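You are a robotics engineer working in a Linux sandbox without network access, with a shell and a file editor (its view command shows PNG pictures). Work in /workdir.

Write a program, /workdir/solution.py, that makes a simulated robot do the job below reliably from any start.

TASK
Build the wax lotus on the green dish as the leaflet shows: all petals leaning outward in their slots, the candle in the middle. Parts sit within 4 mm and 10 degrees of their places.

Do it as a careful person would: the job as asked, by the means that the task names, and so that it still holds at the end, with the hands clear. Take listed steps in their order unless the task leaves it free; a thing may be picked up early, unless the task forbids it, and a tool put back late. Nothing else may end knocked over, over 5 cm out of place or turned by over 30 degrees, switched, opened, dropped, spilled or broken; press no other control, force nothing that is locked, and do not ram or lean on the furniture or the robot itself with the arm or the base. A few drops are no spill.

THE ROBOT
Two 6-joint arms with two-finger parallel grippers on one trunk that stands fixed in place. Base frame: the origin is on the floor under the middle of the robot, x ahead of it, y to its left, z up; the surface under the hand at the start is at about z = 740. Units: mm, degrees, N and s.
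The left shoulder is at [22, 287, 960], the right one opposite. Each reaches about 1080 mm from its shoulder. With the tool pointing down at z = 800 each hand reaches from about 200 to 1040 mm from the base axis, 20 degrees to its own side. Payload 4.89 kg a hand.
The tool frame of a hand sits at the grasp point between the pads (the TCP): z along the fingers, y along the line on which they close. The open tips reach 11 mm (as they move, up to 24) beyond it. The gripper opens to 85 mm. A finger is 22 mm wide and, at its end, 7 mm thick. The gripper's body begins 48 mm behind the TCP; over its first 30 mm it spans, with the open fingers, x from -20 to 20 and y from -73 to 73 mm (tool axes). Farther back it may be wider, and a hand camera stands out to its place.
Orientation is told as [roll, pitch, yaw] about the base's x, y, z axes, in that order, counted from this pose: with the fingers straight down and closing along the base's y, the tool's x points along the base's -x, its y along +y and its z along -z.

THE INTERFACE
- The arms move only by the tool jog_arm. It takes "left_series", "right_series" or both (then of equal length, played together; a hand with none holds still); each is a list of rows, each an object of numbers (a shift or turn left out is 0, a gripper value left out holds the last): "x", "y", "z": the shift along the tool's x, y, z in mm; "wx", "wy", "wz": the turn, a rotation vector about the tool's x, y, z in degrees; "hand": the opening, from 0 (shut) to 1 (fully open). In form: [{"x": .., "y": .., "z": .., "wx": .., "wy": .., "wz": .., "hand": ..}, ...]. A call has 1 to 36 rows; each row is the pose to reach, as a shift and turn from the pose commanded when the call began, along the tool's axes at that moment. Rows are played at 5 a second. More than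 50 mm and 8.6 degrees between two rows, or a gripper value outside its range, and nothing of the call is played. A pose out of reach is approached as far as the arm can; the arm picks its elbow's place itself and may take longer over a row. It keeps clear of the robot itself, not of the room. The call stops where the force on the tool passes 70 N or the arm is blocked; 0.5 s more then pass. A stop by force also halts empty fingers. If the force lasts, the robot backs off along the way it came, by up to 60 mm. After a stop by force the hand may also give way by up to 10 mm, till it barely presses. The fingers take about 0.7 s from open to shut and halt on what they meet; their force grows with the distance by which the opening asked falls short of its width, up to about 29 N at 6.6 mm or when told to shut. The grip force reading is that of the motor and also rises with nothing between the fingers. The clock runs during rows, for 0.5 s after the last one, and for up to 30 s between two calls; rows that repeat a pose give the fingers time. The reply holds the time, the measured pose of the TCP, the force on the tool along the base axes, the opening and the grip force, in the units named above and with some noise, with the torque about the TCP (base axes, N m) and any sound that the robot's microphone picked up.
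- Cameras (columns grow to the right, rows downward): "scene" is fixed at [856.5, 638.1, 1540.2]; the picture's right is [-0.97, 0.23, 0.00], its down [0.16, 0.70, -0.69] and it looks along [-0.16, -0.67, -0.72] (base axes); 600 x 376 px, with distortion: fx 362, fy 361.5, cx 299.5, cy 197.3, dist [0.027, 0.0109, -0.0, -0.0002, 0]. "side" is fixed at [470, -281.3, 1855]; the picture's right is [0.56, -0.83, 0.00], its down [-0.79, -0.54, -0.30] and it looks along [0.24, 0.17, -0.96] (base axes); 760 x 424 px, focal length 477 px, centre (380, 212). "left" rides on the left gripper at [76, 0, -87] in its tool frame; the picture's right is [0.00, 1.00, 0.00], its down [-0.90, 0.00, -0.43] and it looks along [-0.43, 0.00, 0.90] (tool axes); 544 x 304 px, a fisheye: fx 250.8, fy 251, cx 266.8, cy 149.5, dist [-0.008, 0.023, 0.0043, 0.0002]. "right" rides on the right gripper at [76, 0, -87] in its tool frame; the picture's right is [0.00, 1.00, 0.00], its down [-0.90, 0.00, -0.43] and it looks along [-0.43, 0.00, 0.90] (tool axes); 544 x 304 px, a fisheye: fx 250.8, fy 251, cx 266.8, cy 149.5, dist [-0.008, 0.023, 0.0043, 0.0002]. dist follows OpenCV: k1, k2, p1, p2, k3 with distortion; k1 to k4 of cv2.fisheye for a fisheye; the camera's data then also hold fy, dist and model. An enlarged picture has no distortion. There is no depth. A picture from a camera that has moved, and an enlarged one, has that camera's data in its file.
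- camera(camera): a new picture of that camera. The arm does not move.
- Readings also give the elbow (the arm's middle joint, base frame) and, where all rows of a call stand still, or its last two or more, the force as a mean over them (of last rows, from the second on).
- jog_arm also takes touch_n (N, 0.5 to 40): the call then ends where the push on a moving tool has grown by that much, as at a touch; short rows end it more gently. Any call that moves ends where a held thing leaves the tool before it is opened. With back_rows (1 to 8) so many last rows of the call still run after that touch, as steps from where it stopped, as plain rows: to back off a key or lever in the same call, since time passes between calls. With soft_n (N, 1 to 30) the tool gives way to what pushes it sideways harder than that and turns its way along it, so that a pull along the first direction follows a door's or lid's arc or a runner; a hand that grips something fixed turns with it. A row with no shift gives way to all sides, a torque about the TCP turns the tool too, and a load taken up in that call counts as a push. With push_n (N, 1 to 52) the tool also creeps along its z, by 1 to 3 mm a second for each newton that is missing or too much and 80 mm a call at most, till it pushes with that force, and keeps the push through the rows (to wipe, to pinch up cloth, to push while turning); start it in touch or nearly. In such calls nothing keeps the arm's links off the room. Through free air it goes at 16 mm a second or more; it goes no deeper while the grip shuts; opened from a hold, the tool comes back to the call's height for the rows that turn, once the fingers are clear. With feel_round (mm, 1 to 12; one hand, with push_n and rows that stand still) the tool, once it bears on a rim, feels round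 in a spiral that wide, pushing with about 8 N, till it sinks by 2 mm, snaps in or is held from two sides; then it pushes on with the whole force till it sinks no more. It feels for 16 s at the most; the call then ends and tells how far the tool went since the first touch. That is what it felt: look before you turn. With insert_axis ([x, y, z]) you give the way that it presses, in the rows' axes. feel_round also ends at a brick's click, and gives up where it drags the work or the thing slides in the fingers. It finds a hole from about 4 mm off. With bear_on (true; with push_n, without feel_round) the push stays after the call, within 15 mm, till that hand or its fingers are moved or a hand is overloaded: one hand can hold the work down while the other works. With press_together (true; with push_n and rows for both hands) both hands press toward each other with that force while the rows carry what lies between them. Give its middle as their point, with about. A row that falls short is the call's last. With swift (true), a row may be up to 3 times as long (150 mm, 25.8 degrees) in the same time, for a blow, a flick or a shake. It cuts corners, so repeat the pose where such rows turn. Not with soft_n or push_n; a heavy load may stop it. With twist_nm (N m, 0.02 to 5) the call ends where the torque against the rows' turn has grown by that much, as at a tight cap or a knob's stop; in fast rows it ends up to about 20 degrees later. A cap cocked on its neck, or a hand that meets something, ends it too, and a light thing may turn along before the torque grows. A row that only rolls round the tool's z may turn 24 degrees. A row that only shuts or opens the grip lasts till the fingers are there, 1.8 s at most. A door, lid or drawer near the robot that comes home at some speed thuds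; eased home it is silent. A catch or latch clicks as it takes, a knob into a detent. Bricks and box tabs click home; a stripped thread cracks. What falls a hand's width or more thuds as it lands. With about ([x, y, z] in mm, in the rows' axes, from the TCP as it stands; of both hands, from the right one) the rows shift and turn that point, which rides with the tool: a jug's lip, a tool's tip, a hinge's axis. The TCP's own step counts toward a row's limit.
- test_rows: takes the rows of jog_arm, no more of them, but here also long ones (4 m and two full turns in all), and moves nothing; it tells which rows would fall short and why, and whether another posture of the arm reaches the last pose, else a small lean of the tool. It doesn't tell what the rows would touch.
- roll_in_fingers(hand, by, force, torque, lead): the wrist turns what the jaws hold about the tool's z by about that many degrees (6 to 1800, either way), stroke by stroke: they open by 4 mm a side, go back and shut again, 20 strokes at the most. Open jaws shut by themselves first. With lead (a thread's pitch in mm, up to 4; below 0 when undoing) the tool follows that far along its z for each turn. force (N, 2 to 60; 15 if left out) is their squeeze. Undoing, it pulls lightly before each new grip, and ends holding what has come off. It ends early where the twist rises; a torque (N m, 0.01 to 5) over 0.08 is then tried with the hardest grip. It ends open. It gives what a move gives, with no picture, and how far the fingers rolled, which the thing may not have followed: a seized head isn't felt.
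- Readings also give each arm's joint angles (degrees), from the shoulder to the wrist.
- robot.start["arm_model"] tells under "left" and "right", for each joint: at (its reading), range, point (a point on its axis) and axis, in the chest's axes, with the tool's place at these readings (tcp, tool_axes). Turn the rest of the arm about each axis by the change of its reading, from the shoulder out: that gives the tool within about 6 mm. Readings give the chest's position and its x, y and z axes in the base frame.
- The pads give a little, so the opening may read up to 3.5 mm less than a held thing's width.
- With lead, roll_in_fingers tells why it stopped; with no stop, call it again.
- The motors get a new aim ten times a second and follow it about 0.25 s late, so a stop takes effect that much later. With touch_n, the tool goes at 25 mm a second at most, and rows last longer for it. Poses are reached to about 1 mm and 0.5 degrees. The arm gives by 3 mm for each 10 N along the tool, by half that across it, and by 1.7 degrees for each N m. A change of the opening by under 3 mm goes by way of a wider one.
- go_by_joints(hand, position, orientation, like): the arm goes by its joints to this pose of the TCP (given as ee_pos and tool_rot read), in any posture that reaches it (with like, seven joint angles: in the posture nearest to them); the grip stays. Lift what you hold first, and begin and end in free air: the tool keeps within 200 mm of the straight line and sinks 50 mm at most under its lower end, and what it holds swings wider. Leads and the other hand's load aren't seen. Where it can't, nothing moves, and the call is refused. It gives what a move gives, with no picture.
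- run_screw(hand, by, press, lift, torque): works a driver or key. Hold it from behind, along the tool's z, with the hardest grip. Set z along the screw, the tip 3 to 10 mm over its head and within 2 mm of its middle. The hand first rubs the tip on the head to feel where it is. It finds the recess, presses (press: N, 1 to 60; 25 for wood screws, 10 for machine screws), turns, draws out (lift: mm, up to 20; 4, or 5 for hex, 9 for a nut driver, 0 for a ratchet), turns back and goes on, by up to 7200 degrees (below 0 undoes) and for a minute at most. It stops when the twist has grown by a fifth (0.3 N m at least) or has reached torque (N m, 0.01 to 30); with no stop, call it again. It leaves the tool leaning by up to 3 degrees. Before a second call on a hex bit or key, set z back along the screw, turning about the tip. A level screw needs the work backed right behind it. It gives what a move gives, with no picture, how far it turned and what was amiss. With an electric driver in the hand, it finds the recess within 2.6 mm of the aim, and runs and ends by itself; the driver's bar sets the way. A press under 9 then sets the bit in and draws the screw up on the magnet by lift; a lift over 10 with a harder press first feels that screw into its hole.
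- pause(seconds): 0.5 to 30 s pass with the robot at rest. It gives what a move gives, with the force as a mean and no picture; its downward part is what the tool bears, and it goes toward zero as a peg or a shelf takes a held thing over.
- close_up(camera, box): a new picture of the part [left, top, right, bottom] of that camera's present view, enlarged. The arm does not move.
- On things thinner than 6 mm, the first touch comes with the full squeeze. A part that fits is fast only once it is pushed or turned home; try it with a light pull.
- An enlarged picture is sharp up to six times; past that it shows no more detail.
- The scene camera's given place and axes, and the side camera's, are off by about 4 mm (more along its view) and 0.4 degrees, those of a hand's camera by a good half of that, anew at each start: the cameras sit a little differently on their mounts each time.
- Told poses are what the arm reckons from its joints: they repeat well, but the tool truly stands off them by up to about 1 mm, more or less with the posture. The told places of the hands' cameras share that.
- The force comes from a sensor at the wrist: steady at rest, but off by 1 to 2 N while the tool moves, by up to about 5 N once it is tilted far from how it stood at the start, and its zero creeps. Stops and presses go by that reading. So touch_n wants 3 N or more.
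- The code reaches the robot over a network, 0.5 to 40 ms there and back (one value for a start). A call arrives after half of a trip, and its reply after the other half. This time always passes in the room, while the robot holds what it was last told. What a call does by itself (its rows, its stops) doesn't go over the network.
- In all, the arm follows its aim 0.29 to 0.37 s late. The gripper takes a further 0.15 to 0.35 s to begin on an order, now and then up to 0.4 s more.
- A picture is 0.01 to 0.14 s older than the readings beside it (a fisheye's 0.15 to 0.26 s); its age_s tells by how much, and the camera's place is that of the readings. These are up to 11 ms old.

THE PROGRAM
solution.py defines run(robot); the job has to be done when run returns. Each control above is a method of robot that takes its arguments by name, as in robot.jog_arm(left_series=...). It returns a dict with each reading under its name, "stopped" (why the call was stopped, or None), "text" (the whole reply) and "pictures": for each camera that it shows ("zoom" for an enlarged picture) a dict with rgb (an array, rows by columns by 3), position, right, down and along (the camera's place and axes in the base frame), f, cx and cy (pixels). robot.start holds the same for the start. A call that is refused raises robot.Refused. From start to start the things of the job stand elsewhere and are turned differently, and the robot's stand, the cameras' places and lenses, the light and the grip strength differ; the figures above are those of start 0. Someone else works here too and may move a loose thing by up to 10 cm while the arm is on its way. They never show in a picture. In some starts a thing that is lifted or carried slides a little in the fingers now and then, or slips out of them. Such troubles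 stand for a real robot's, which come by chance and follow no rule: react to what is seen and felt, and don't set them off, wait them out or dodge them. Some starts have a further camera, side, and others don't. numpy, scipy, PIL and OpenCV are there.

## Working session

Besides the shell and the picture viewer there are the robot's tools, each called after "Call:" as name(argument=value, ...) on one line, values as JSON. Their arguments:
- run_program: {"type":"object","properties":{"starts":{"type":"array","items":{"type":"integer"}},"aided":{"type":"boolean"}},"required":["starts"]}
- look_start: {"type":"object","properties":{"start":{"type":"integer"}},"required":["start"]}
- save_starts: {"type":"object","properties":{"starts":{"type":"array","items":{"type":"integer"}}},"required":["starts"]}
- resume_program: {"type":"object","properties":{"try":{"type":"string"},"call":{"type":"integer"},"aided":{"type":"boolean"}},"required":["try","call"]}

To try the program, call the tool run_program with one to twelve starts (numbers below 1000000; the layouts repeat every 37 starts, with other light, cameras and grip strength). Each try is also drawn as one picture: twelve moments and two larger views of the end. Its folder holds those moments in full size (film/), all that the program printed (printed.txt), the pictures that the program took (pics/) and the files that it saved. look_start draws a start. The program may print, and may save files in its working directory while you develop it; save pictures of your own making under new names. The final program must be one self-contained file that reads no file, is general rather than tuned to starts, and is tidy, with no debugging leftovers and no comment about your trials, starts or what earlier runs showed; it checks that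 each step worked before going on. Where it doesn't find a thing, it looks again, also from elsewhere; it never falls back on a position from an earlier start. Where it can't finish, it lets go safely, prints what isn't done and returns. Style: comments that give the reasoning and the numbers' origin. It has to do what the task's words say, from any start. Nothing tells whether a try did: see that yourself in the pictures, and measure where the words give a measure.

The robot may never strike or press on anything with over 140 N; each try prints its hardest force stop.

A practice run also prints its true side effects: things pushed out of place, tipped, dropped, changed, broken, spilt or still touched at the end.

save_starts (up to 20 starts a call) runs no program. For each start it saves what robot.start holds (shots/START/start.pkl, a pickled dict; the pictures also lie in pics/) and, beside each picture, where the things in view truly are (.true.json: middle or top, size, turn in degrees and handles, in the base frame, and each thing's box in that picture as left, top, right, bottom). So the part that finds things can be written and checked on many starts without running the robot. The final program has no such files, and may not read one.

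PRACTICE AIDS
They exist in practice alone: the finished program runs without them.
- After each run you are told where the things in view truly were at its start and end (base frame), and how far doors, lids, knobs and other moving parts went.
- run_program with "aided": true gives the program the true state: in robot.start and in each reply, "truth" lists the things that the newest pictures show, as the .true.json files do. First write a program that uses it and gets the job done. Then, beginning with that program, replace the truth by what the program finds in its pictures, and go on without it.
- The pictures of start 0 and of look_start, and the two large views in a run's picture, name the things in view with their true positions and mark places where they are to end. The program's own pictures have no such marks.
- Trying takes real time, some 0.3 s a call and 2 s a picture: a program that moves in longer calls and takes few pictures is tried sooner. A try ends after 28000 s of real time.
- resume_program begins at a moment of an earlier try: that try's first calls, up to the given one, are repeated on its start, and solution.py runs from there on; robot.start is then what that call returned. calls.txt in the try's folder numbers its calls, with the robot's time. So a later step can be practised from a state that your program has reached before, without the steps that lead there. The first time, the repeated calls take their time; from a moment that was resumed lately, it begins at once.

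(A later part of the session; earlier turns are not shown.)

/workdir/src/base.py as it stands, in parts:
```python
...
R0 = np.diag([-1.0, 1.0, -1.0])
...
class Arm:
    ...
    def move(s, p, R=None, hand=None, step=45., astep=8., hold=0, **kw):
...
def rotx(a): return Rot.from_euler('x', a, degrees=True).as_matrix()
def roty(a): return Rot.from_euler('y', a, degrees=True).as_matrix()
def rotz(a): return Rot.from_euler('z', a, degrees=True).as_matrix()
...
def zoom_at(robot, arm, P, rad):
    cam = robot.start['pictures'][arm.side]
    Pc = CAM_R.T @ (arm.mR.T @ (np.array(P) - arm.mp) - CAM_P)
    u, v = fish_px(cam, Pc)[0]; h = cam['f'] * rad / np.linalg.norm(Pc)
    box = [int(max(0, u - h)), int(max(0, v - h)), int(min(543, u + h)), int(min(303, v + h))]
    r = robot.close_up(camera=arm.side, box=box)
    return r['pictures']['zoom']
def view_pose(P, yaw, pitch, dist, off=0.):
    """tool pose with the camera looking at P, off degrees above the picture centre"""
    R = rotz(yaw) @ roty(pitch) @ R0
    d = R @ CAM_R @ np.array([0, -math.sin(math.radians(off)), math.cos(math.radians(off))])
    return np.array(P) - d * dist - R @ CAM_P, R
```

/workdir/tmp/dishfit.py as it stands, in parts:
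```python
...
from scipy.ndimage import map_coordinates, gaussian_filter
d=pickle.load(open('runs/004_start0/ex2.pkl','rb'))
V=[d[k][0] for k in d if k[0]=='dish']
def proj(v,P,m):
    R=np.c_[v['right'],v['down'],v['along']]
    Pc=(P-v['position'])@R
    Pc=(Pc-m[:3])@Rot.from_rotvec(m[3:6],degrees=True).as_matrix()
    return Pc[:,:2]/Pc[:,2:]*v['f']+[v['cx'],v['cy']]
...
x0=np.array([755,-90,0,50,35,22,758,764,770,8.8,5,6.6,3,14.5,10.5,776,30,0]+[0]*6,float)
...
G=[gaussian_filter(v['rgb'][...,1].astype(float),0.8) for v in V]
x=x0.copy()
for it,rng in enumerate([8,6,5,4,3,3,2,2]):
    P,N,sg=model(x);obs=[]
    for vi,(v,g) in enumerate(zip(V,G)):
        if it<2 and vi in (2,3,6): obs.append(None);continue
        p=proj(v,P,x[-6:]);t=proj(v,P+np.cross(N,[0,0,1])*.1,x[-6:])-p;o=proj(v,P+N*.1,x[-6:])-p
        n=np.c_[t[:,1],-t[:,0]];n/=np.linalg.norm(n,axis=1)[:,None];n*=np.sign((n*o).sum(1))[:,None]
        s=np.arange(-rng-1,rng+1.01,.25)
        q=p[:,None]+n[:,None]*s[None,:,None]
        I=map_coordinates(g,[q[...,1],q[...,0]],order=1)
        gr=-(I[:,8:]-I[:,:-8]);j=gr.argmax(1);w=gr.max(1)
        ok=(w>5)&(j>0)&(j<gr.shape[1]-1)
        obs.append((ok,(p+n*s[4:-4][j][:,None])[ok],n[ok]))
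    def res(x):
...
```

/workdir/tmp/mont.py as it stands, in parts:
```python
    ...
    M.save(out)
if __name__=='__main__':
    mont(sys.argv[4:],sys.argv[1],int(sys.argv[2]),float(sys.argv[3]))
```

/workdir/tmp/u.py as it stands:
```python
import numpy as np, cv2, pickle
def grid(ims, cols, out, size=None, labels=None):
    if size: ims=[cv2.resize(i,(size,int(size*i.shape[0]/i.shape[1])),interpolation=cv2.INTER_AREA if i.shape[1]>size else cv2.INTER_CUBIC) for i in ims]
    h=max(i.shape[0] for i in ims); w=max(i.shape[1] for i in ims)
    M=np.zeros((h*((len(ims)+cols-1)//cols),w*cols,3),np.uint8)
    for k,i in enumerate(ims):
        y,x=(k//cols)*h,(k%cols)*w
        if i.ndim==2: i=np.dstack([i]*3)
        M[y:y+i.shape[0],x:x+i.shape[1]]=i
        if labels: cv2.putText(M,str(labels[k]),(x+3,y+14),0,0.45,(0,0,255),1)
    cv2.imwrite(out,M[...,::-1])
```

View /workdir/tmp/o.png

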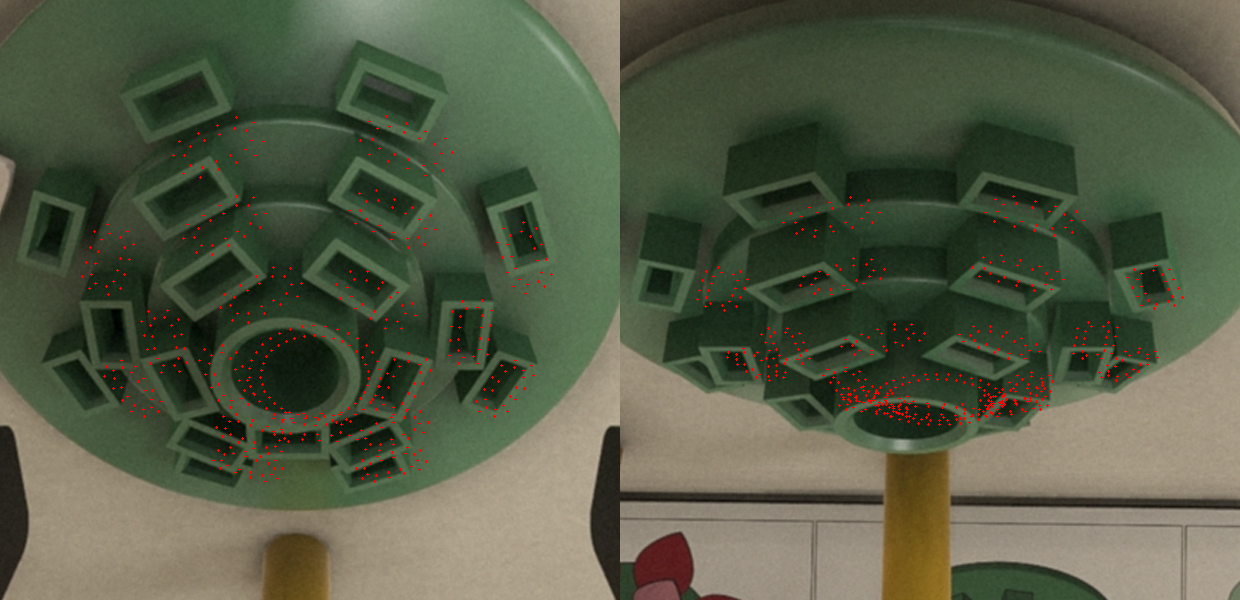

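```bash
cd /workdir; python3 - <<'E'
s=open('tmp/dishfit.py').read()
s=s.replace("x=x0.copy()\n","""x=x0.copy()
pts=[(0,3,0,198,198),(0,0,202.5,153,86),(0,0,157.5,247,83),(0,0,247.5,88,153),(0,0,112.5,313,151),(0,0,292.5,90,246),(0,0,67.5,313,245),(0,0,22.5,247,311),(0,1,210,154,118),(0,1,150,245,116),(0,1,270,109,199),(0,1,90,290,198),(0,2,216,163,152),(0,2,144,234,151),(0,2,0,199,257),
(1,3,0,198,243),(1,0,202.5,141,103),(1,0,157.5,253,101),(1,1,210,147,153),(1,1,150,248,152),(1,2,216,161,196),(1,2,144,235,195),
(2,3,0,199,267),(2,0,202.5,137,153),(2,0,157.5,261,152),(2,1,210,145,197),(2,1,150,252,196),(2,2,216,161,234),(2,2,144,236,233),
(4,3,0,218,195),(4,2,0,160,196),(4,1,270,219,105),(4,1,90,220,287),(5,3,0,199,220),(5,2,0,260,220),(5,1,90,200,128),(5,1,270,200,311)]
def r0(x):
    o=[]
    for vi,k,a,u,v in pts:
        P=rotz(a+x[2])@([x[3+k],0,x[6+k]] if k<3 else [0,0,x[15]])+[x[0],x[1],0]
        o+=list(proj(V[vi],P[None],x[-6:])[0]-np.array([u,v])*544/420)
    return np.r_[o,x[-6:]*[.3,.3,.3,3,3,3],(x-x0)*.01]
r=least_squares(r0,x);x=r.x;print(x.round(1),abs(r.fun).max());x0=x.copy()
""").replace("[8,6,5,4,3,3,2,2]","[3,3,3,2,2,2]")
open('tmp/dishfit.py','w').write(s)
E
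python3 tmp/dishfit.py
```

```text
[ 7.491e+02 -9.500e+01 -4.000e-01  5.500e+01  3.930e+01  2.440e+01
  7.630e+02  7.712e+02  7.795e+02  8.800e+00  5.000e+00  6.600e+00
  3.000e+00  1.450e+01  1.050e+01  7.851e+02  3.000e+01  0.000e+00
  1.600e+00  5.000e-01 -2.600e+00 -3.000e-01 -4.000e-01  4.000e-01] 5.16565551118191
0 1594 0.34 [ 1.63  0.51 -2.25 -0.28 -0.44  0.19]
1 1984 0.23 [ 0.55  1.97 -1.85  0.15 -0.12 -0.6 ]
2 3152 0.32 [-0.08  2.33 -8.32  0.23  0.08 -0.52]
3 3022 0.26 [-0.15  2.33 -8.89  0.23  0.1  -0.53]
4 3016 0.25 [-0.16  2.33 -8.77  0.23  0.1  -0.53]
5 3014 0.25 [-0.15  2.32 -8.79  0.23  0.1  -0.53]
{'x': 749.03, 'y': -95.4, 'yaw': 0.52, 'r0': 56.53, 'r1': 40.09, 'r2': 25.18, 'h0': 764.89, 'h1': 773.07, 'h2': 781.29, 'a': 9.74, 'b': 5.75, 'ai': 7.72, 'bi': 3.67, 'ro': 15.99, 'ri': 11.49, 'hs': 788.0, 'p1': 30.0, 'p2': -0.01}
```

View /workdir/tmp/o.png

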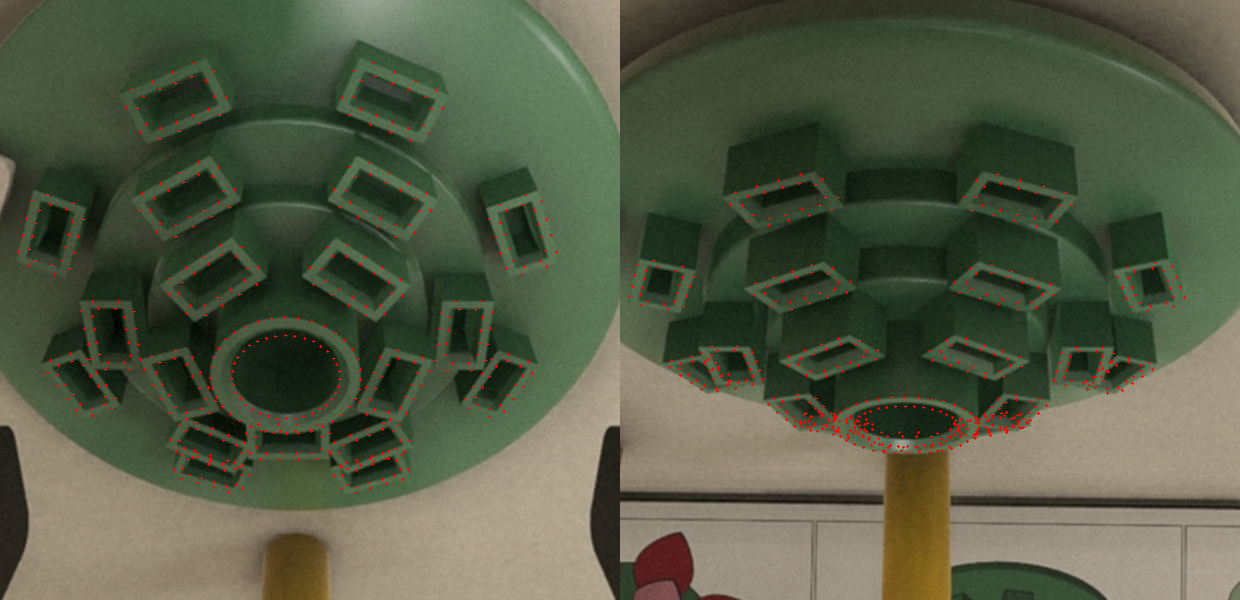

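```bash
cd /workdir; cat > tmp/petfit.py <<'E'
import sys; sys.path[:0]=['tmp','src']
from u import *; from base import *
from scipy.optimize import least_squares
from scipy.ndimage import map_coordinates, gaussian_filter
from scipy.interpolate import CubicSpline
from scipy.spatial import ConvexHull
def proj(v,P,m):
    R=np.c_[v['right'],v['down'],v['along']]
    Pc=(P-v['position'])@R
    Pc=(Pc-m[:3])@Rot.from_rotvec(m[3:6],degrees=True).as_matrix()
    return Pc[:,:2]/Pc[:,2:]*v['f']+[v['cx'],v['cy']]
NS,NU=25,7
def cbox(a,b,z0,z1,c):
    V=[]
    for sx in(-1,1):
        for sy in(-1,1):
            for z,sz in((z0,-1),(z1,1)):
                V+=[[sx*a,sy*(b-c),z-sz*c],[sx*(a-c),sy*b,z-sz*c],[sx*(a-c),sy*(b-c),z]]
    return np.array(V)
def hullF(V):
    h=ConvexHull(V);F=h.simplices.copy()
    n=np.cross(V[F[:,1]]-V[F[:,0]],V[F[:,2]]-V[F[:,0]]);fl=(n*h.equations[:,:3]).sum(1)<0
    F[fl]=F[fl][:,::-1];return F
BF=hullF(cbox(6,3,0,12,.8))
def topo():
    F=[BF,BF+24];M=2*NU;G=[]
    for i in range(NS-1):
        for j in range(M):
            a,b,c,d=i*M+j,i*M+(j+1)%M,(i+1)*M+(j+1)%M,(i+1)*M+j
            G+=[[a,c,b],[a,d,c]]
    for j in range(NU-1):
        G+=[[j,j+1,M-2-j],[j,M-2-j,M-1-j]];o=(NS-1)*M;G+=[[o+j,o+M-2-j,o+j+1],[o+j,o+M-1-j,o+M-2-j]]
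    F=np.vstack(F+[np.array(G)[:,::-1]+48]);E={}
    for k,f in enumerate(F):
        for a,b in((0,1),(1,2),(2,0)):E.setdefault((min(f[a],f[b]),max(f[a],f[b])),[]).append(k)
    return F,np.array(list(E)),np.array(list(E.values()))
F,E,EF=topo()
names='at bt ht ct ac bc hc cc y0 z0 L al0 al1 al2 t k1 k2 w0 w1 w2 w3 w4 w5 w6 w7'.split()
KN=np.array([0,.15,.3,.5,.7,.85,.94,1])
def mesh(q):
    at,bt,ht,ct,ac,bc,hc,cc,y0,z0,L,a0,a1,a2,t,k1,k2=q[:17]
    s=np.linspace(0,1,NS);al=np.radians(a0+a1*s+a2*s*(1-s));am=(al[1:]+al[:-1])/2
    C=np.c_[np.zeros(NS),y0+np.r_[0,np.cumsum(np.sin(am))]*L/(NS-1),z0+np.r_[0,np.cumsum(np.cos(am))]*L/(NS-1)]
    N=np.c_[np.zeros(NS),-np.cos(al),np.sin(al)];w=CubicSpline(KN,q[17:])(s);u=np.linspace(-1,1,NU)
    cup=k1*w+k2*w*w/q[20]
    S=C[:,None]+(w[:,None]*u)[...,None]*[1,0,0]+(cup[:,None]*u*u)[...,None]*N[:,None]
    B=np.concatenate([S+N[:,None]*t/2,(S-N[:,None]*t/2)[:,::-1]],1).reshape(-1,3)
    return np.vstack([cbox(at,bt,0,ht+2,ct),cbox(ac,bc,ht,ht+hc,cc),B])
def sil(p):
    a,b,c=p[F[:,0]],p[F[:,1]],p[F[:,2]]
    ar=(b-a)[:,0]*(c-a)[:,1]-(b-a)[:,1]*(c-a)[:,0];fr=ar<0
    e=np.nonzero(fr[EF[:,0]]!=fr[EF[:,1]])[0]
    ln=np.linalg.norm(p[E[e,0]]-p[E[e,1]],axis=1);k=np.round(ln/6).astype(int)
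    ee=np.repeat(e,k);t=np.concatenate([(np.arange(n)+.5)/n for n in k if n])
    A,B=p[E[ee,0]],p[E[ee,1]];m=A+(B-A)*t[:,None];n=(B-A)[:,::-1]*[1,-1];n/=np.linalg.norm(n,axis=1)[:,None]
    def inside(q):
        cr=lambda a,b:(b-a)[None,:,0]*(q[:,None,1]-a[None,:,1])-(b-a)[None,:,1]*(q[:,None,0]-a[None,:,0])
        return ((cr(a[fr],b[fr])<=0)&(cr(b[fr],c[fr])<=0)&(cr(c[fr],a[fr])<=0)).any(1)
    i1,i2=inside(m+n*.3),inside(m-n*.3);ok=i1!=i2;n[i1]*=-1
    return E[ee][ok],t[ok],m[ok],n[ok]
def feat(rgb,kind):
    l=np.log(gaussian_filter(rgb.astype(float),(.7,.7,0))+8)
    if kind=='white': return l[...,2]
    f=gaussian_filter(rgb.astype(float),(.7,.7,0))
    return (f[...,0]-1.12*f[...,1]+ (0.5*(f[...,2]-.88*f[...,1])))/100
def fit(kind,V,q0,pose,m0,freem,fix={},its=[25,18,12,8,5,4,3,3,2,2]):
    G=[feat(v['rgb'],kind) for v in V];nq=len(q0)
    x0=np.r_[q0,pose,m0];x=x0.copy()
    def world(x): return mesh(x[:nq])@(rotz(x[nq+3])@roty(x[nq+5])@rotx(-x[nq+4])).T+x[nq:nq+3]
    for it,rng in enumerate(its):
        W=world(x);obs=[]
        for v,g in zip(V,G):
            e,t,p,n=sil(proj(v,W,x[-6:]));s=np.arange(-rng-1,rng+1.01,.25)
            q=p[:,None]+n[:,None]*s[None,:,None];I=map_coordinates(g,[q[...,1],q[...,0]],order=1)
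            gr=-(I[:,8:]-I[:,:-8]);j=gr.argmax(1);w=gr.max(1);ok=(w>.04)&(j>0)&(j<gr.shape[1]-1)
            obs.append((e[ok],t[ok],(p+n*s[4:-4][j][:,None])[ok],n[ok]))
        wq=np.ones(nq)*(30 if it<2 else .3);wq[[15,16]]*=10;wq[[11,12,13]]*=.2
        for k,val in fix.items(): wq[names.index(k)]=100;x0[names.index(k)]=val
        def res(x):
            W=world(x);o=[]
            for v,(e,t,p,n) in zip(V,obs):
                P=W[e[:,0]]*(1-t[:,None])+W[e[:,1]]*t[:,None];o.append(((proj(v,P,x[-6:])-p)*n).sum(1))
            r=np.concatenate(o);sc=max(.7,rng/4);r=np.sign(r)*sc*np.sqrt(np.log1p((r/sc)**2))
            return np.r_[r,(x-x0)[:nq]*wq,(x-x0)[-6:]*freem]
        r=least_squares(res,x,max_nfev=8);x=r.x
    print(kind,len(r.fun),'med',np.median(abs(r.fun)).round(2),'pose',x[nq:nq+6].round(2),'m',x[-6:].round(2))
    print({n:round(float(a),2) for n,a in zip(names,x)});Mv=mesh(x[:nq]);print('size',np.ptp(Mv,axis=0).round(1),'zmin',world(x)[:48,2].min().round(2),world(x)[48:,2].min().round(2))
    ims=[]
    for v in V:
        im=v['rgb'].copy()
        for p in sil(proj(v,world(x),x[-6:]))[2]: cv2.circle(im,tuple(np.round(p*4).astype(int)),4,(0,255,255),-1,cv2.LINE_AA,2)
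        ims.append(im[60:484,60:484])
    return x,ims
if __name__=='__main__':
    d=pickle.load(open('runs/004_start0/ex2.pkl','rb'));A=[]
    mR=np.array([-.15,2.32,-3.4,.23,.1,-.53])
    for kind,c,yaw,tilt,size,L,a0,a1,W in [('red',[594,17,742],68,42,[50,63,55],68,55,10,25),('pink',[550,-317,742],98,62,[44,41,69],60,33,10,22),('white',[637,-238,743],122,80,[32,17,67],48,10,10,16)]:
        V=[d[k][0] for k in d if k[0]==kind]
        q0=np.r_[6.2,2.7,12,.8,7.8,3.7,11,1,0,21,L,a0,a1,0,2.2,.25,0,7,np.array([.58,.83,1,.87,.55,.25,.02])*W]
        o=np.array(c)-rotz(yaw)@rotx(-tilt)@[0,size[1]/2-3.7,size[2]/2]
        x,ims=fit(kind,V,q0,np.r_[o,yaw,tilt,0],mR if kind!='red' else np.zeros(6),np.array([1,1,1,5,5,5.]) if kind=='red' else np.array([30,30,30,100,100,100.]))
        np.save(f'tmp/{kind}x.npy',x);A+=[ims[i] for i in (0,2,3,6)]
    grid(A,4,'tmp/o.png',size=380)
E
time python3 tmp/petfit.py
```

```text
red 1104 med 0.28 pose [6.2947e+02 4.2000e+00 7.4161e+02 6.8350e+01 4.2460e+01 4.0000e-02] m [ 0.79 -0.43 -0.22  0.04 -0.08 -0.15]
{'at': 6.02, 'bt': 2.27, 'ht': 12.31, 'ct': 0.54, 'ac': 7.44, 'bc': 3.2, 'hc': 9.9, 'cc': 0.8, 'y0': 1.24, 'z0': 18.79, 'L': 68.18, 'al0': 50.82, 'al1': 15.94, 'al2': -0.2, 't': 0.0, 'k1': 0.37, 'k2': -0.02, 'w0': 7.61, 'w1': 16.73, 'w2': 22.52, 'w3': 25.26, 'w4': 21.28, 'w5': 13.85, 'w6': 7.54, 'w7': 1.92}
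size [50.5 62.5 54.9] zmin 740.43 741.41
pink 886 med 0.4 pose [ 5.8729e+02 -3.1181e+02  7.4024e+02  9.8290e+01  6.1360e+01 -3.0000e-02] m [-0.11  2.3  -3.4   0.24  0.11 -0.53]
{'at': 6.04, 'bt': 2.65, 'ht': 12.71, 'ct': 1.15, 'ac': 7.45, 'bc': 3.37, 'hc': 10.55, 'cc': 1.17, 'y0': 0.84, 'z0': 20.37, 'L': 60.03, 'al0': 30.75, 'al1': 15.01, 'al2': -8.68, 't': 0.1, 'k1': 0.28, 'k2': -0.03, 'w0': 7.18, 'w1': 14.87, 'w2': 19.73, 'w3': 21.99, 'w4': 18.32, 'w5': 11.75, 'w6': 6.29, 'w7': 1.47}
size [44.  40.1 68.6] zmin 738.47 740.72
white 888 med 0.33 pose [ 6.6460e+02 -2.1997e+02  7.4082e+02  1.2262e+02  7.9520e+01  4.5000e-01] m [-0.03  2.2  -3.4   0.26  0.14 -0.53]
{'at': 6.07, 'bt': 2.46, 'ht': 12.78, 'ct': 0.67, 'ac': 7.61, 'bc': 3.45, 'hc': 9.96, 'cc': 1.03, 'y0': -1.56, 'z0': 21.13, 'L': 48.56, 'al0': -0.3, 'al1': 41.87, 'al2': -20.96, 't': 1.95, 'k1': -0.23, 'k2': 0.06, 'w0': 7.39, 'w1': 12.06, 'w2': 15.0, 'w3': 15.98, 'w4': 13.14, 'w5': 8.62, 'w6': 4.82, 'w7': 1.53}
size [32.2 16.9 67.1] zmin 738.48 739.56
real	0m13.778s
user	0m24.326s
sys	0m0.288s
```

View /workdir/tmp/o.png

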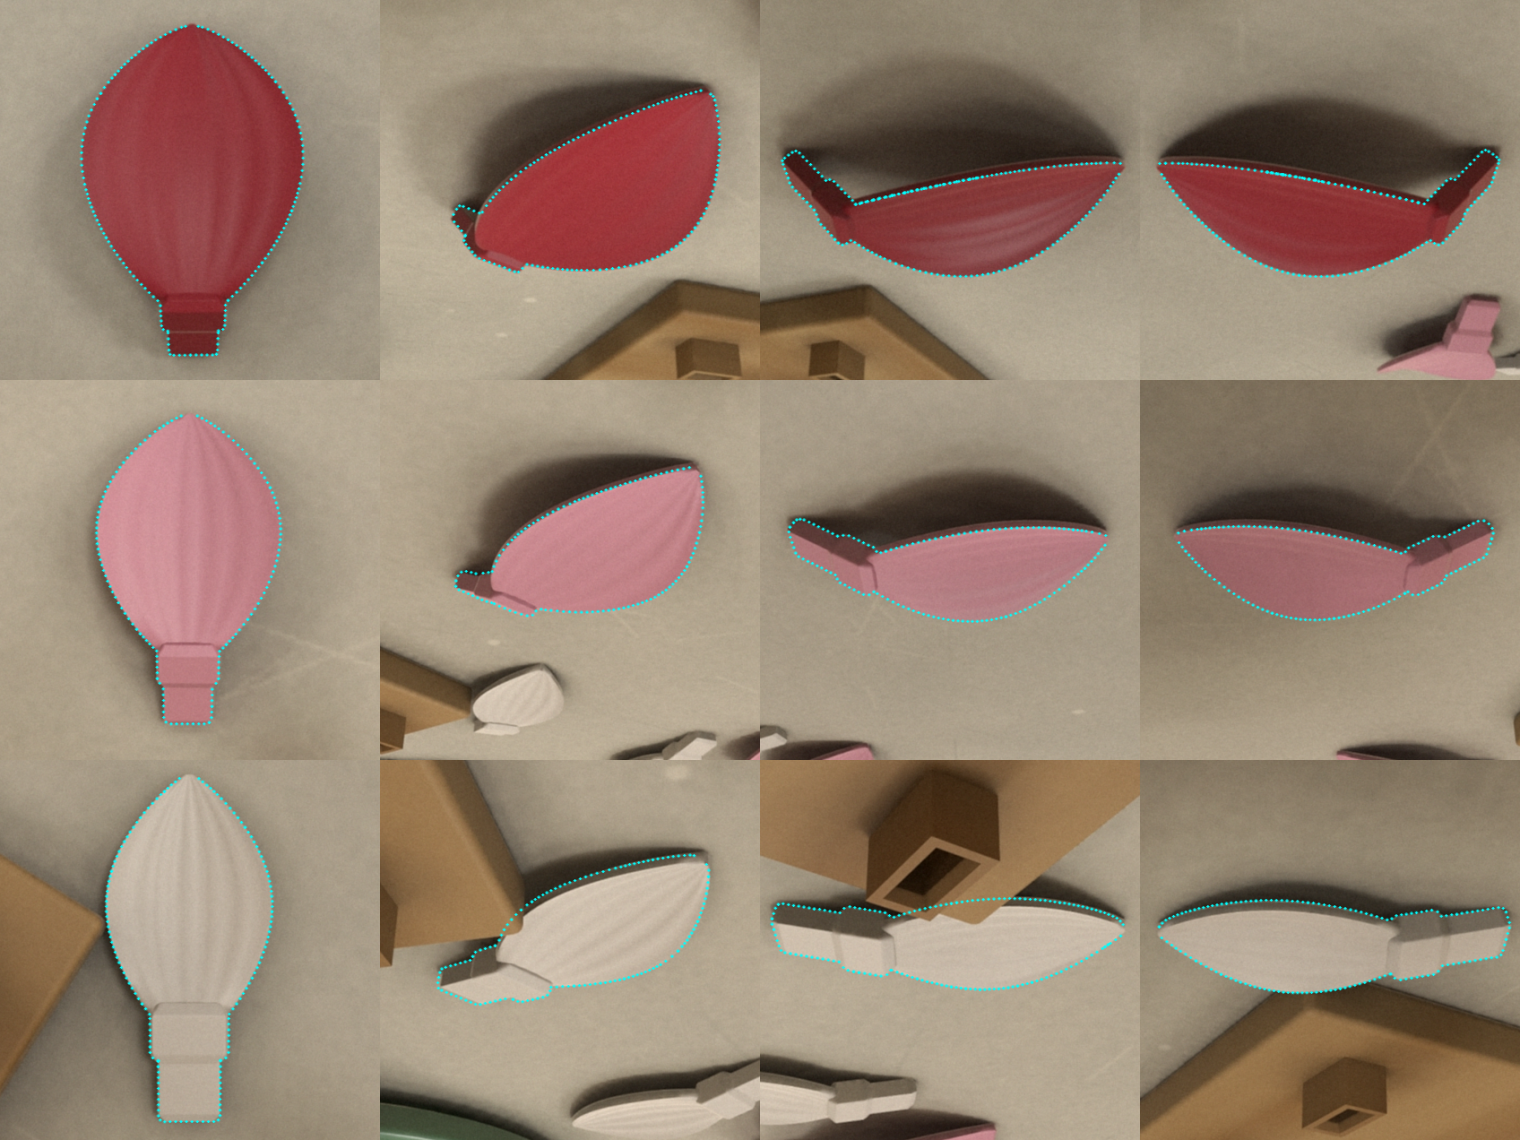

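```bash
cd /workdir; python3 - <<'E'
import sys; sys.path[:0]=['tmp','src']
from petfit import *
for k in ['red','pink','white']:
    x=np.load(f'tmp/{k}x.npy');V=mesh(x[:25]);B=V[48:].reshape(NS,2*NU,3);i=B[:,:,0].max(1).argmax()
    G=(B[i,0]+B[i,-1])/2;print(k,i,G.round(1),(rotx(-x[29])@G+[0,0,x[27]]).round(1),'tip',B[-1,3].round(1))
E
cat > src/ex3.py <<'E'
def tip(w): return 11 + (math.sqrt(57.15**2 - (w / 2 - 4.9)**2) - 43.0) * 13 / 13.9
def grasp(G, w, th, side, xo, depth):
    t = math.radians(th)
    z = np.array([0, math.sin(t), -math.cos(t)]); x = side * np.array([0, -math.cos(t), -math.sin(t)])
    R = np.c_[x, np.cross(z, x), z]
    return np.array(G) - x * xo - z * (tip(w) - depth), R
def run(robot):
    L, Rr = Arm(robot, 'left'), Arm(robot, 'right')
    out = {}
    def brief(a, tag):
        r = a.last; s = a.side
        print(tag, r['t'], r[s + '_ee_pos'], r[s + '_tool_rot'], r[s + '_ft_force'], r[s + '_width'], r[s + '_gripper_force'], r['stopped'], [l for l in r['text'].split('\n') if 'sound' in l or 'heard' in l])
    def truth(i):
        r = robot.camera(camera='side'); t = r['truth']
        t = t['things'] if isinstance(t, dict) else (t if isinstance(t, list) else t)
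        print('truth', [(q['centre'], q['yaw'], q['tilt']) for q in t if q['name'].split()[1] == i] if isinstance(t, list) else t)
    Rr.move([450, -200, 800])
    for w in (85, 60, 44, 32, 0):
        Rr.move([450, -200, 770], hand=w / 85, hold=5)
        Rr.move([450, -200, 740], step=2, touch_n=3); brief(Rr, 'touch %d' % w)
    Rr.move([450, -200, 850])
    o, Rp = np.array([587.29, -311.81, 741.24]), rotz(98.29) @ rotx(-61.8)
    G = [0, 12.6, 49.0]
    gp, gR = grasp(G, 44, 27, 1, -2, 3)
    p, R = o + Rp @ gp, Rp @ gR
    Rr.move(p - R[:, 2] * 40 + [0, 0, 40], R, hand=60 / 85)
    Rr.move(p - R[:, 2] * 20, R, hold=2)
    Rr.move(p, R, step=4, touch_n=4); brief(Rr, 'down')
    out['pre'] = (zoom_at(robot, Rr, o + Rp @ [0, 10, 35], 55), Rr.mp, Rr.mR)
    Rr.move(Rr.p, hand=0, hold=3); brief(Rr, 'shut')
    Rr.move(Rr.p + [0, 0, 60], step=15, hold=2); brief(Rr, 'up')
    out['in'] = (zoom_at(robot, Rr, Rr.p + R @ gR.T @ ([0, 10, 35] - gp), 55), Rr.mp, Rr.mR)
    # show
    C = np.array([560, -80, 900.])
    for k, (yaw, tilt) in enumerate([(90, 0), (90, 60), (130, 30), (170, 20), (30, 30)]):
        Rq = rotz(yaw + 90) @ rotx(-tilt) if k else rotz(90) @ rotx(0)
        Rq = rotz(yaw) @ rotx(-tilt)
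        Rr.move(C + Rq @ (gp - G), Rq @ gR, hold=2)
        if k == 0:
            pl, Rl = view_pose(C, -90, -50, 230, 0)
            L.move([pl[0], pl[1] + 60, 1000], Rl); L.move(pl, Rl, hold=3)
        out['show', k] = (zoom_at(robot, L, C, 75), Rr.mp, Rr.mR); brief(Rr, 'show')
    L.move([560, 250, 1000]); L.move([560, 300, 1050], R0)
    az = 210.5
    Rs = rotz(az - 90); os_ = np.array([749.03, -95.4, 0]) + rotz(az) @ [39.0, 0, 771.2]
    Rr.move(os_ + Rs @ gp + [0, 0, 60], Rs @ gR)
    Rr.move(os_ + Rs @ gp + [0, 0, 4], Rs @ gR, hold=3)
    out['above'] = (zoom_at(robot, Rr, os_ + Rs @ [0, 5, 20], 65), Rr.mp, Rr.mR); brief(Rr, 'above')
    Rr.move(Rr.p - [0, 0, 22], step=2, touch_n=5); brief(Rr, 'ins')
    out['inserted'] = (zoom_at(robot, Rr, os_ + Rs @ [0, 5, 20], 65), Rr.mp, Rr.mR); truth('pink')
    Rr.move(Rr.p, hand=52 / 85, hold=3); brief(Rr, 'open')
    out['open'] = (zoom_at(robot, Rr, os_ + Rs @ [0, 5, 20], 65), Rr.mp, Rr.mR)
    Rr.move(Rr.p - Rr.R[:, 2] * 50, step=15); truth('pink')
    pickle.dump(out, open('ex.pkl', 'wb'))
E
cat src/base.py src/ex3.py > solution.py
```

```text
red 12 [-25.3  24.5  45.9] [-25.3  49.1 758.9] tip [ 0.  59.3 54. ]
pink 12 [-22.   12.7  48.8] [-22.   48.9 752.5] tip [ 0.  36.7 68.3]
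white 11 [-16.1   3.5  42.5] [-16.1  42.5 745.1] tip [ 0.  11.7 67.1]
```

Call:
run_program(starts=[0], aided=true)

```text
start 0: the program ran to its end; ended at 64 s after 43 calls; force stops 0; side effects: none; picture: runs/005_start0/film.png
truly, at the start (base frame, mm): large red petal middle [700.0, 175.0, 777.0], turned -90.0 degrees; large red petal middle [501.0, 49.0, 742.0], turned -85.0 degrees; large red petal middle [594.0, 17.0, 742.0], turned 68.0 degrees; large red petal middle [764.0, 331.0, 742.0], turned 116.0 degrees; large red petal middle [819.0, 77.0, 748.0], turned 28.0 degrees; large red petal middle [1039.0, 269.0, 742.0], turned -84.0 degrees; large red petal middle [910.0, 220.0, 748.0], turned 107.0 degrees; large red petal middle [674.0, 266.0, 748.0], turned -121.0 degrees; medium pink petal middle [1028.0, -411.0, 742.0], turned -136.0 degrees; medium pink petal middle [617.0, -505.0, 742.0], turned 83.0 degrees; medium pink petal middle [831.0, -540.0, 742.0], turned 52.0 degrees; medium pink petal middle [587.0, -114.0, 742.0], turned 144.0 degrees; medium pink petal middle [550.0, -317.0, 742.0], turned 98.0 degrees; medium pink petal middle [705.0, -484.0, 742.0], turned 29.0 degrees; small white petal middle [637.0, -238.0, 743.0], turned 122.0 degrees; small white petal middle [794.0, -295.0, 749.0], turned 69.0 degrees
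truly, at the end (base frame, mm): large red petal middle [700.0, 175.0, 777.0], turned -90.0 degrees; large red petal middle [501.0, 49.0, 742.0], turned -85.0 degrees; large red petal middle [594.0, 17.0, 742.0], turned 68.0 degrees; large red petal middle [764.0, 331.0, 742.0], turned 116.0 degrees; large red petal middle [819.0, 77.0, 748.0], turned 28.0 degrees; large red petal middle [1039.0, 269.0, 742.0], turned -84.0 degrees; large red petal middle [910.0, 220.0, 748.0], turned 107.0 degrees; large red petal middle [674.0, 266.0, 748.0], turned -121.0 degrees; medium pink petal middle [1028.0, -411.0, 742.0], turned -136.0 degrees; medium pink petal middle [617.0, -505.0, 742.0], turned 83.0 degrees; medium pink petal middle [831.0, -540.0, 742.0], turned 52.0 degrees; medium pink petal middle [587.0, -114.0, 742.0], turned 144.0 degrees; medium pink petal middle [659.0, -169.0, 742.0], turned 157.0 degrees; medium pink petal middle [705.0, -484.0, 742.0], turned 29.0 degrees; small white petal middle [637.0, -238.0, 743.0], turned 122.0 degrees; small white petal middle [794.0, -295.0, 749.0], turned 69.0 degrees
sked; the commanded pose now lies on the row's line, as far along as the tool got
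touch 32 17.9 [450.0, -199.9, 763.2] [0.0, 0.0, 0.0] [0.6, 0.5, 0.3] 32.3 0.1 stopped in row 6 (right hand): the force on the tool changed by as much as was asked; the commanded pose now lies on the row's line, as far along as the tool got []
stopped stopped in row 5 (right hand): the force on the tool changed by as much as was asked; the commanded pose now lies on the row's line, as far along as the tool got
touch 0 21.4 [450.0, -200.1, 764.0] [0.0, 0.0, 0.0] [0.7, 0.2, 0.5] 0.0 22.1 stopped in row 5 (right hand): the force on the tool changed by as much as was asked; the commanded pose now lies on the row's line, as far along as the tool got []
down 30.7 [529.6, -320.2, 769.8] [-0.1, 34.9, -171.8] [-0.2, 0.8, -1.2] 60.1 0.1 None []
shut 32.8 [529.5, -320.2, 769.8] [-0.1, 34.9, -171.8] [0.1, 1.1, -1.4] 43.5 28.2 None []
up 34.6 [530.0, -319.9, 830.3] [-0.1, 34.9, -171.8] [-0.5, 1.4, -1.6] 43.5 28.9 None []
show 35.9 [540.0, -261.3, 851.7] [-0.9, 19.3, -173.4] [-0.3, 0.3, -0.9] 43.5 28.2 None []
show 42.5 [532.0, -264.5, 844.4] [-1.1, 53.2, -173.6] [-0.1, 2.2, -2.3] 43.5 28.4 None []
show 44.9 [539.3, -262.9, 849.6] [13.0, 18.8, -130.2] [-0.5, 0.5, -1.8] 43.5 27.7 None []
show 47.2 [539.6, -259.7, 848.5] [19.8, -2.7, -94.2] [0.2, 0.6, -1.0] 43.5 28.3 None []
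show 50.1 [539.6, -263.3, 849.2] [3.0, 19.0, -171.5] [-0.5, 1.0, -0.6] 43.5 28.1 None []
above 59.9 [649.3, -136.9, 803.7] [18.5, -29.4, -90.5] [-3.8, -3.5, 17.2] 43.5 28.4 None []
stopped stopped in row 3 (right hand): the force on the tool changed by as much as was asked; the commanded pose now lies on the row's line, as far along as the tool got
ins 61.0 [649.5, -136.4, 803.6] [18.6, -29.0, -90.6] [1.6, 0.5, 4.1] 43.5 28.4 stopped in row 3 (right hand): the force on the tool changed by as much as was asked; the commanded pose now lies on the row's line, as far along as the tool got []
truth [([1028.0, -411.0, 742.0], -136.0, 62), ([617.0, -505.0, 742.0], 83.0, 62), ([831.0, -540.0, 742.0], 52.0, 62), ([587.0, -114.0, 742.0], 144.0, 62), ([660.0, -149.0, 774.0], -170.0, 17), ([705.0, -484.0, 742.0], 29.0, 62)]
open 62.9 [648.1, -135.9, 802.6] [18.4, -28.6, -90.5] [0.9, 1.1, 0.4] 51.9 0.0 None []
truth [([1028.0, -411.0, 742.0], -136.0, 62), ([617.0, -505.0, 742.0], 83.0, 62), ([831.0, -540.0, 742.0], 52.0, 62), ([587.0, -114.0, 742.0], 144.0, 62), ([659.0, -169.0, 742.0], 157.0, 62), ([705.0, -484.0, 742.0], 29.0, 62)]
```

```bash
cd /workdir; python3 -c "
import sys,glob; sys.path.insert(0,'tmp')
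from u import *
d=pickle.load(open(sorted(glob.glob('runs/*/ex.pkl'))[-1],'rb'))
grid([v[0]['rgb'] for v in d.values()],4,'tmp/o.png',size=400,labels=list(d))
"
```

```text
(no output)
```

View /workdir/tmp/o.png

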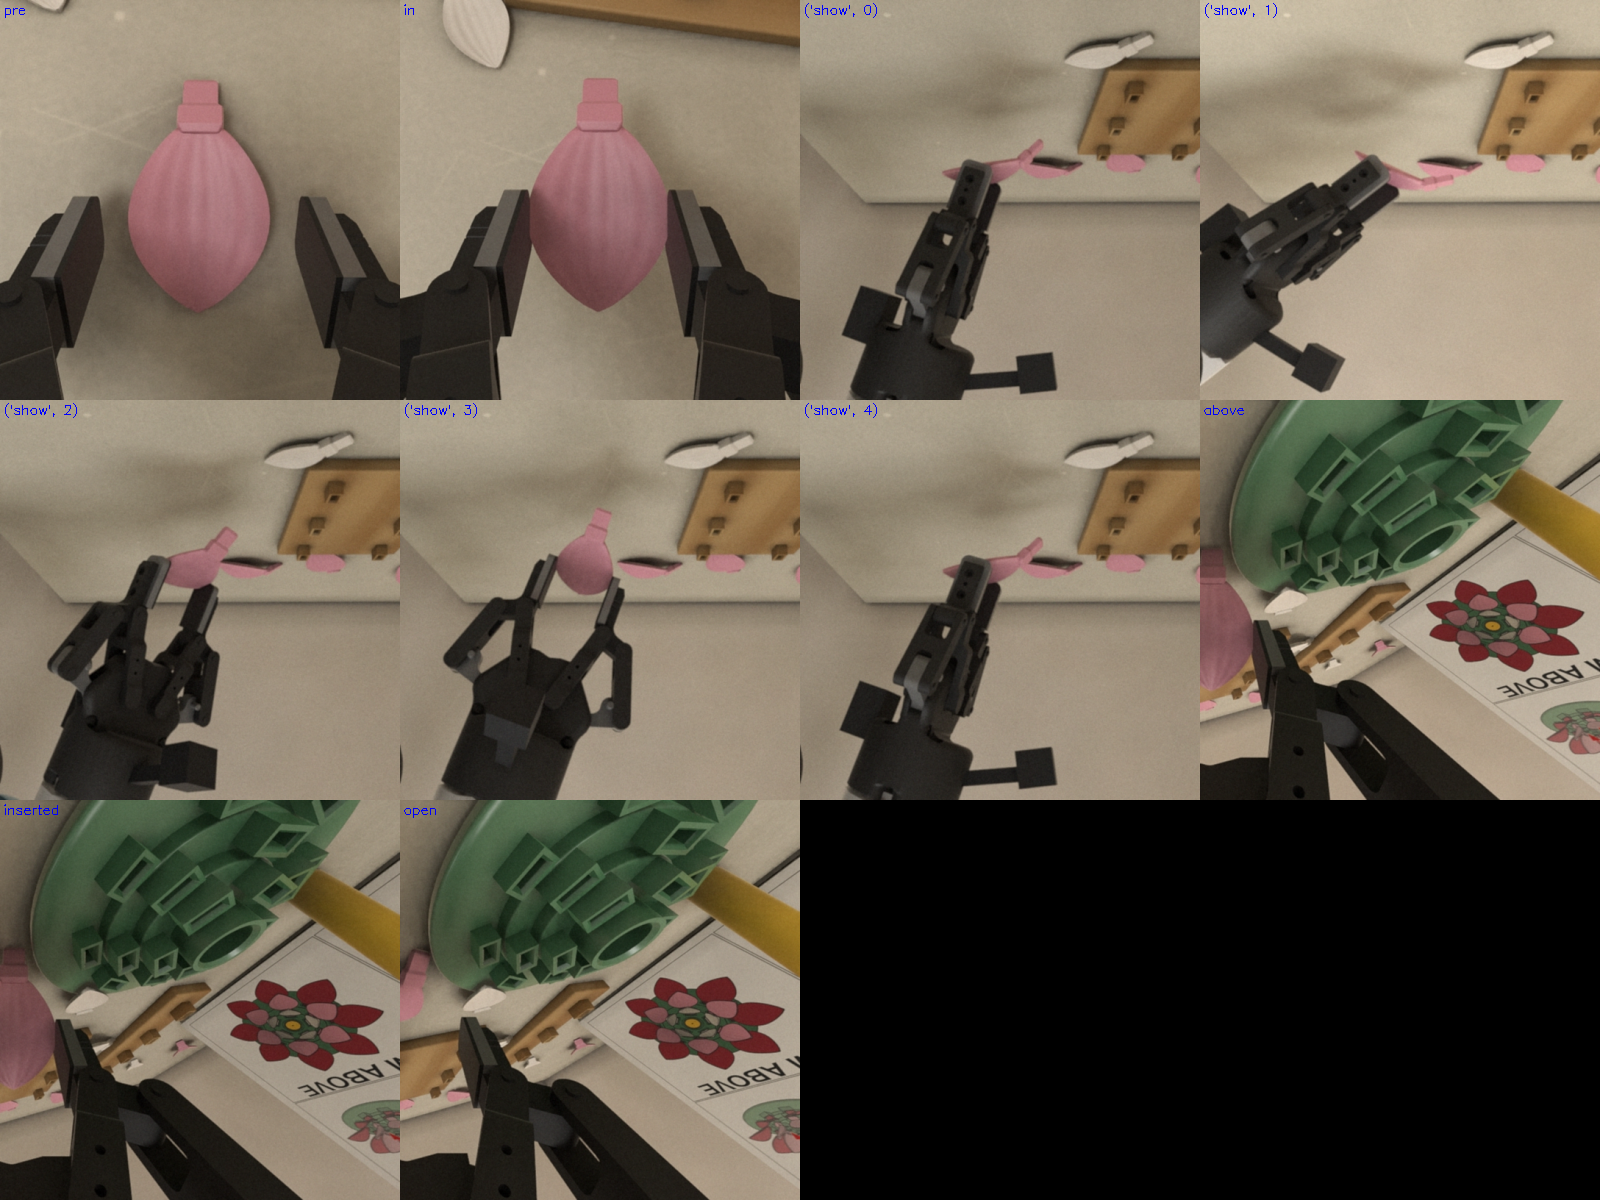

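```bash
cd /workdir; grep -v '^stopped' runs/005_start0/printed.txt | cut -c1-150 | head -6; python3 - <<'E'
import pickle,numpy as np
for s in [0,1,5]:
    st=pickle.load(open(f'shots/{s}/start.pkl','rb'))
    print(st['chest position'],st['chest axes'],st['arm_model']['left']['point'][0],st['arm_model']['right']['range'])
for s in range(20):
    st=pickle.load(open(f'shots/{s}/start.pkl','rb'))
    print(s,st['chest position'],st['left_ee_pos'],st['left_tool_rot'],st['right_ee_pos'],st['right_tool_rot'],st['pictures']['scene']['position'],st['pictures']['left']['f'],st['pictures']['left']['rgb'].shape, st['left_joint angles'][3:6])
E
```

```text
touch 85 7.0 [450.2, -200.2, 750.8] [0.0, 0.0, 0.0] [0.3, 0.1, 0.9] 85.3 0.0 stopped in row 12 (right hand): the force on the tool changed by as much 
touch 60 10.9 [449.8, -200.1, 758.7] [0.0, 0.0, 0.0] [0.1, 0.2, 0.5] 60.3 0.0 stopped in row 8 (right hand): the force on the tool changed by as much 
touch 44 14.5 [450.0, -200.1, 761.9] [0.0, 0.0, 0.0] [0.7, 0.3, 0.8] 44.4 0.1 stopped in row 6 (right hand): the force on the tool changed by as much 
touch 32 17.9 [450.0, -199.9, 763.2] [0.0, 0.0, 0.0] [0.6, 0.5, 0.3] 32.3 0.1 stopped in row 6 (right hand): the force on the tool changed by as much 
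touch 0 21.4 [450.0, -200.1, 764.0] [0.0, 0.0, 0.0] [0.7, 0.2, 0.5] 0.0 22.1 stopped in row 5 (right hand): the force on the tool changed by as much a
down 30.7 [529.6, -320.2, 769.8] [-0.1, 34.9, -171.8] [-0.2, 0.8, -1.2] 60.1 0.1 None []
[-0.1, 0.0, 959.9] [[1.0, 0.0, 0.0], [0.0, 1.0, 0.0], [0.0, 0.0, 1.0]] [60.0, 420.0, 0.0] [[-170.0, 170.0], [-95.0, 112.0], [0.0, 0.0], [2.0, 164.0], [-66.0, 273.0], [-170.0, 170.0], [-175.0, 175.0]]
[0.0, -0.1, 959.9] [[1.0, -0.0002, 0.0], [0.0002, 1.0, 0.0], [0.0, 0.0, 1.0]] [60.0, 420.0, 0.0] [[-170.0, 170.0], [-95.0, 112.0], [0.0, 0.0], [2.0, 164.0], [-66.0, 273.0], [-170.0, 170.0], [-175.0, 175.0]]
[0.0, -0.2, 959.9] [[1.0, -0.0002, 0.0], [0.0002, 1.0, 0.0], [0.0, 0.0, 1.0]] [60.0, 420.0, 0.0] [[-170.0, 170.0], [-95.0, 112.0], [0.0, 0.0], [2.0, 164.0], [-66.0, 273.0], [-170.0, 170.0], [-175.0, 175.0]]
0 [-0.1, 0.0, 959.9] [621.1, 119.2, 1063.5] [0.0, 0.0, 0.0] [491.6, -333.9, 1089.2] [0.0, 0.0, 0.0] [ 856.5  638.1 1540.2] 250.8 (304, 544, 3) [80.0, 98.5, 90.0]
1 [0.0, -0.1, 959.9] [599.5, 153.5, 1018.6] [0.1, -0.1, -0.1] [509.9, -232.4, 1085.1] [0.0, 0.0, 0.0] [1015.   998.  1674.7] 250.8 (304, 544, 3) [91.2, 106.3, 90.1]
2 [-0.2, -0.1, 960.0] [606.6, 117.1, 1084.4] [0.0, 0.0, 0.0] [590.1, -354.6, 1035.1] [0.0, 0.0, 0.0] [ 929.4  607.7 1625.2] 250.8 (304, 544, 3) [79.6, 96.1, 90.0]
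3 [-0.1, 0.1, 960.0] [648.0, 246.6, 1010.4] [0.0, -0.2, -0.1] [580.3, -322.3, 1038.9] [0.0, 0.0, 0.0] [ 988.   658.1 1584.5] 250.8 (304, 544, 3) [90.2, 107.2, 90.0]
4 [-0.1, 0.0, 960.2] [520.5, 208.6, 1009.4] [0.0, -0.1, 0.0] [527.6, -187.6, 1085.7] [-0.1, -0.2, 0.0] [ 817.4  557.4 1693. ] 250.8 (304, 544, 3) [107.2, 109.9, 90.0]
5 [0.0, -0.2, 959.9] [560.7, 23.6, 1070.6] [0.0, 0.0, 0.1] [537.6, -390.0, 1022.1] [-0.1, 0.0, 0.0] [ 348.4  674.6 1537.8] 250.8 (304, 544, 3) [78.8, 97.3, 90.0]
6 [0.0, 0.1, 959.9] [540.7, 149.6, 1069.7] [-0.1, -0.1, 0.0] [681.1, -313.7, 1040.3] [0.0, 0.0, -0.1] [ 453.1  831.  1403.2] 250.8 (304, 544, 3) [93.8, 100.5, 90.0]
7 [-0.1, -0.1, 960.2] [537.2, 159.9, 1019.8] [0.1, 0.0, 0.0] [469.2, -371.5, 1083.5] [0.0, 0.0, 0.0] [ 909.2  770.4 1473.5] 250.8 (304, 544, 3) [100.6, 107.8, 90.1]
8 [-0.1, 0.1, 959.8] [576.7, 208.7, 1011.3] [0.0, 0.0, 0.0] [513.7, -321.3, 1068.3] [-0.1, -0.1, 0.1] [ 843.1  465.9 1721.2] 250.8 (304, 544, 3) [99.2, 108.7, 90.0]
9 [-0.1, -0.0, 959.9] [537.2, 161.1, 1086.6] [0.0, -0.1, 0.0] [568.1, -365.3, 1082.6] [0.0, 0.0, 0.0] [ 904.6  547.5 1699.6] 250.8 (304, 544, 3) [93.0, 98.1, 90.0]
10 [-0.2, 0.0, 960.0] [541.3, 147.3, 1051.9] [0.0, -0.1, 0.0] [679.9, -365.3, 1074.5] [-0.1, -0.1, -0.1] [ 963.6 1052.  1768.2] 250.8 (304, 544, 3) [95.6, 103.0, 90.0]
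11 [-0.1, -0.1, 959.9] [547.5, 117.8, 1078.9] [0.0, -0.1, -0.1] [512.8, -225.9, 1074.2] [0.0, 0.0, 0.0] [ 142.9 1044.7 1636.1] 250.8 (304, 544, 3) [89.1, 98.6, 90.0]
12 [-0.2, 0.1, 959.8] [546.9, 123.6, 1059.1] [0.0, 0.0, 0.0] [568.7, -332.1, 1071.6] [0.0, 0.1, 0.0] [1054.6  611.1 1726. ] 250.8 (304, 544, 3) [92.1, 101.5, 90.0]
13 [-0.0, 0.2, 960.0] [607.4, 220.9, 991.1] [0.0, 0.0, 0.0] [510.8, -231.3, 1044.7] [0.0, 0.0, 0.0] [ 803.1  826.8 1526. ] 250.8 (304, 544, 3) [97.2, 110.9, 90.0]
14 [-0.1, 0.1, 960.0] [525.4, 195.5, 984.3] [0.0, 0.0, 0.0] [639.4, -328.0, 1039.0] [0.2, -0.1, -0.2] [ 879.4  613.6 1630.5] 250.8 (304, 544, 3) [108.3, 113.7, 90.0]
15 [-0.1, 0.2, 960.1] [660.3, 265.6, 1085.8] [0.0, 0.0, 0.0] [656.9, -307.7, 998.0] [0.0, 0.0, 0.0] [ 887.2 1332.2 2042. ] 250.8 (304, 544, 3) [80.3, 96.0, 90.0]
16 [0.1, 0.1, 959.7] [549.4, 111.8, 1052.3] [0.0, 0.0, 0.0] [629.4, -445.7, 996.2] [-0.1, -0.1, -0.1] [ 688.6  658.8 1640. ] 250.8 (304, 544, 3) [91.5, 102.3, 90.0]
17 [-0.1, -0.1, 960.0] [548.0, 326.4, 1055.1] [0.0, 0.0, 0.0] [605.1, -136.9, 984.4] [0.0, 0.0, 0.0] [ 828.3  633.  1686.9] 250.8 (304, 544, 3) [103.4, 103.0, 90.0]
18 [-0.0, 0.1, 960.3] [600.2, 160.5, 1033.4] [0.1, 0.0, -0.1] [555.7, -275.5, 1083.2] [0.0, 0.0, 0.0] [ 689.3  855.  1463.3] 250.8 (304, 544, 3) [90.1, 104.3, 90.1]
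19 [0.0, 0.0, 960.1] [593.8, 191.6, 1072.4] [0.0, 0.0, 0.0] [604.6, -291.6, 1000.2] [0.0, 0.0, -0.1] [1022.3  670.5 1987.1] 250.8 (304, 544, 3) [88.8, 99.3, 90.0]
```

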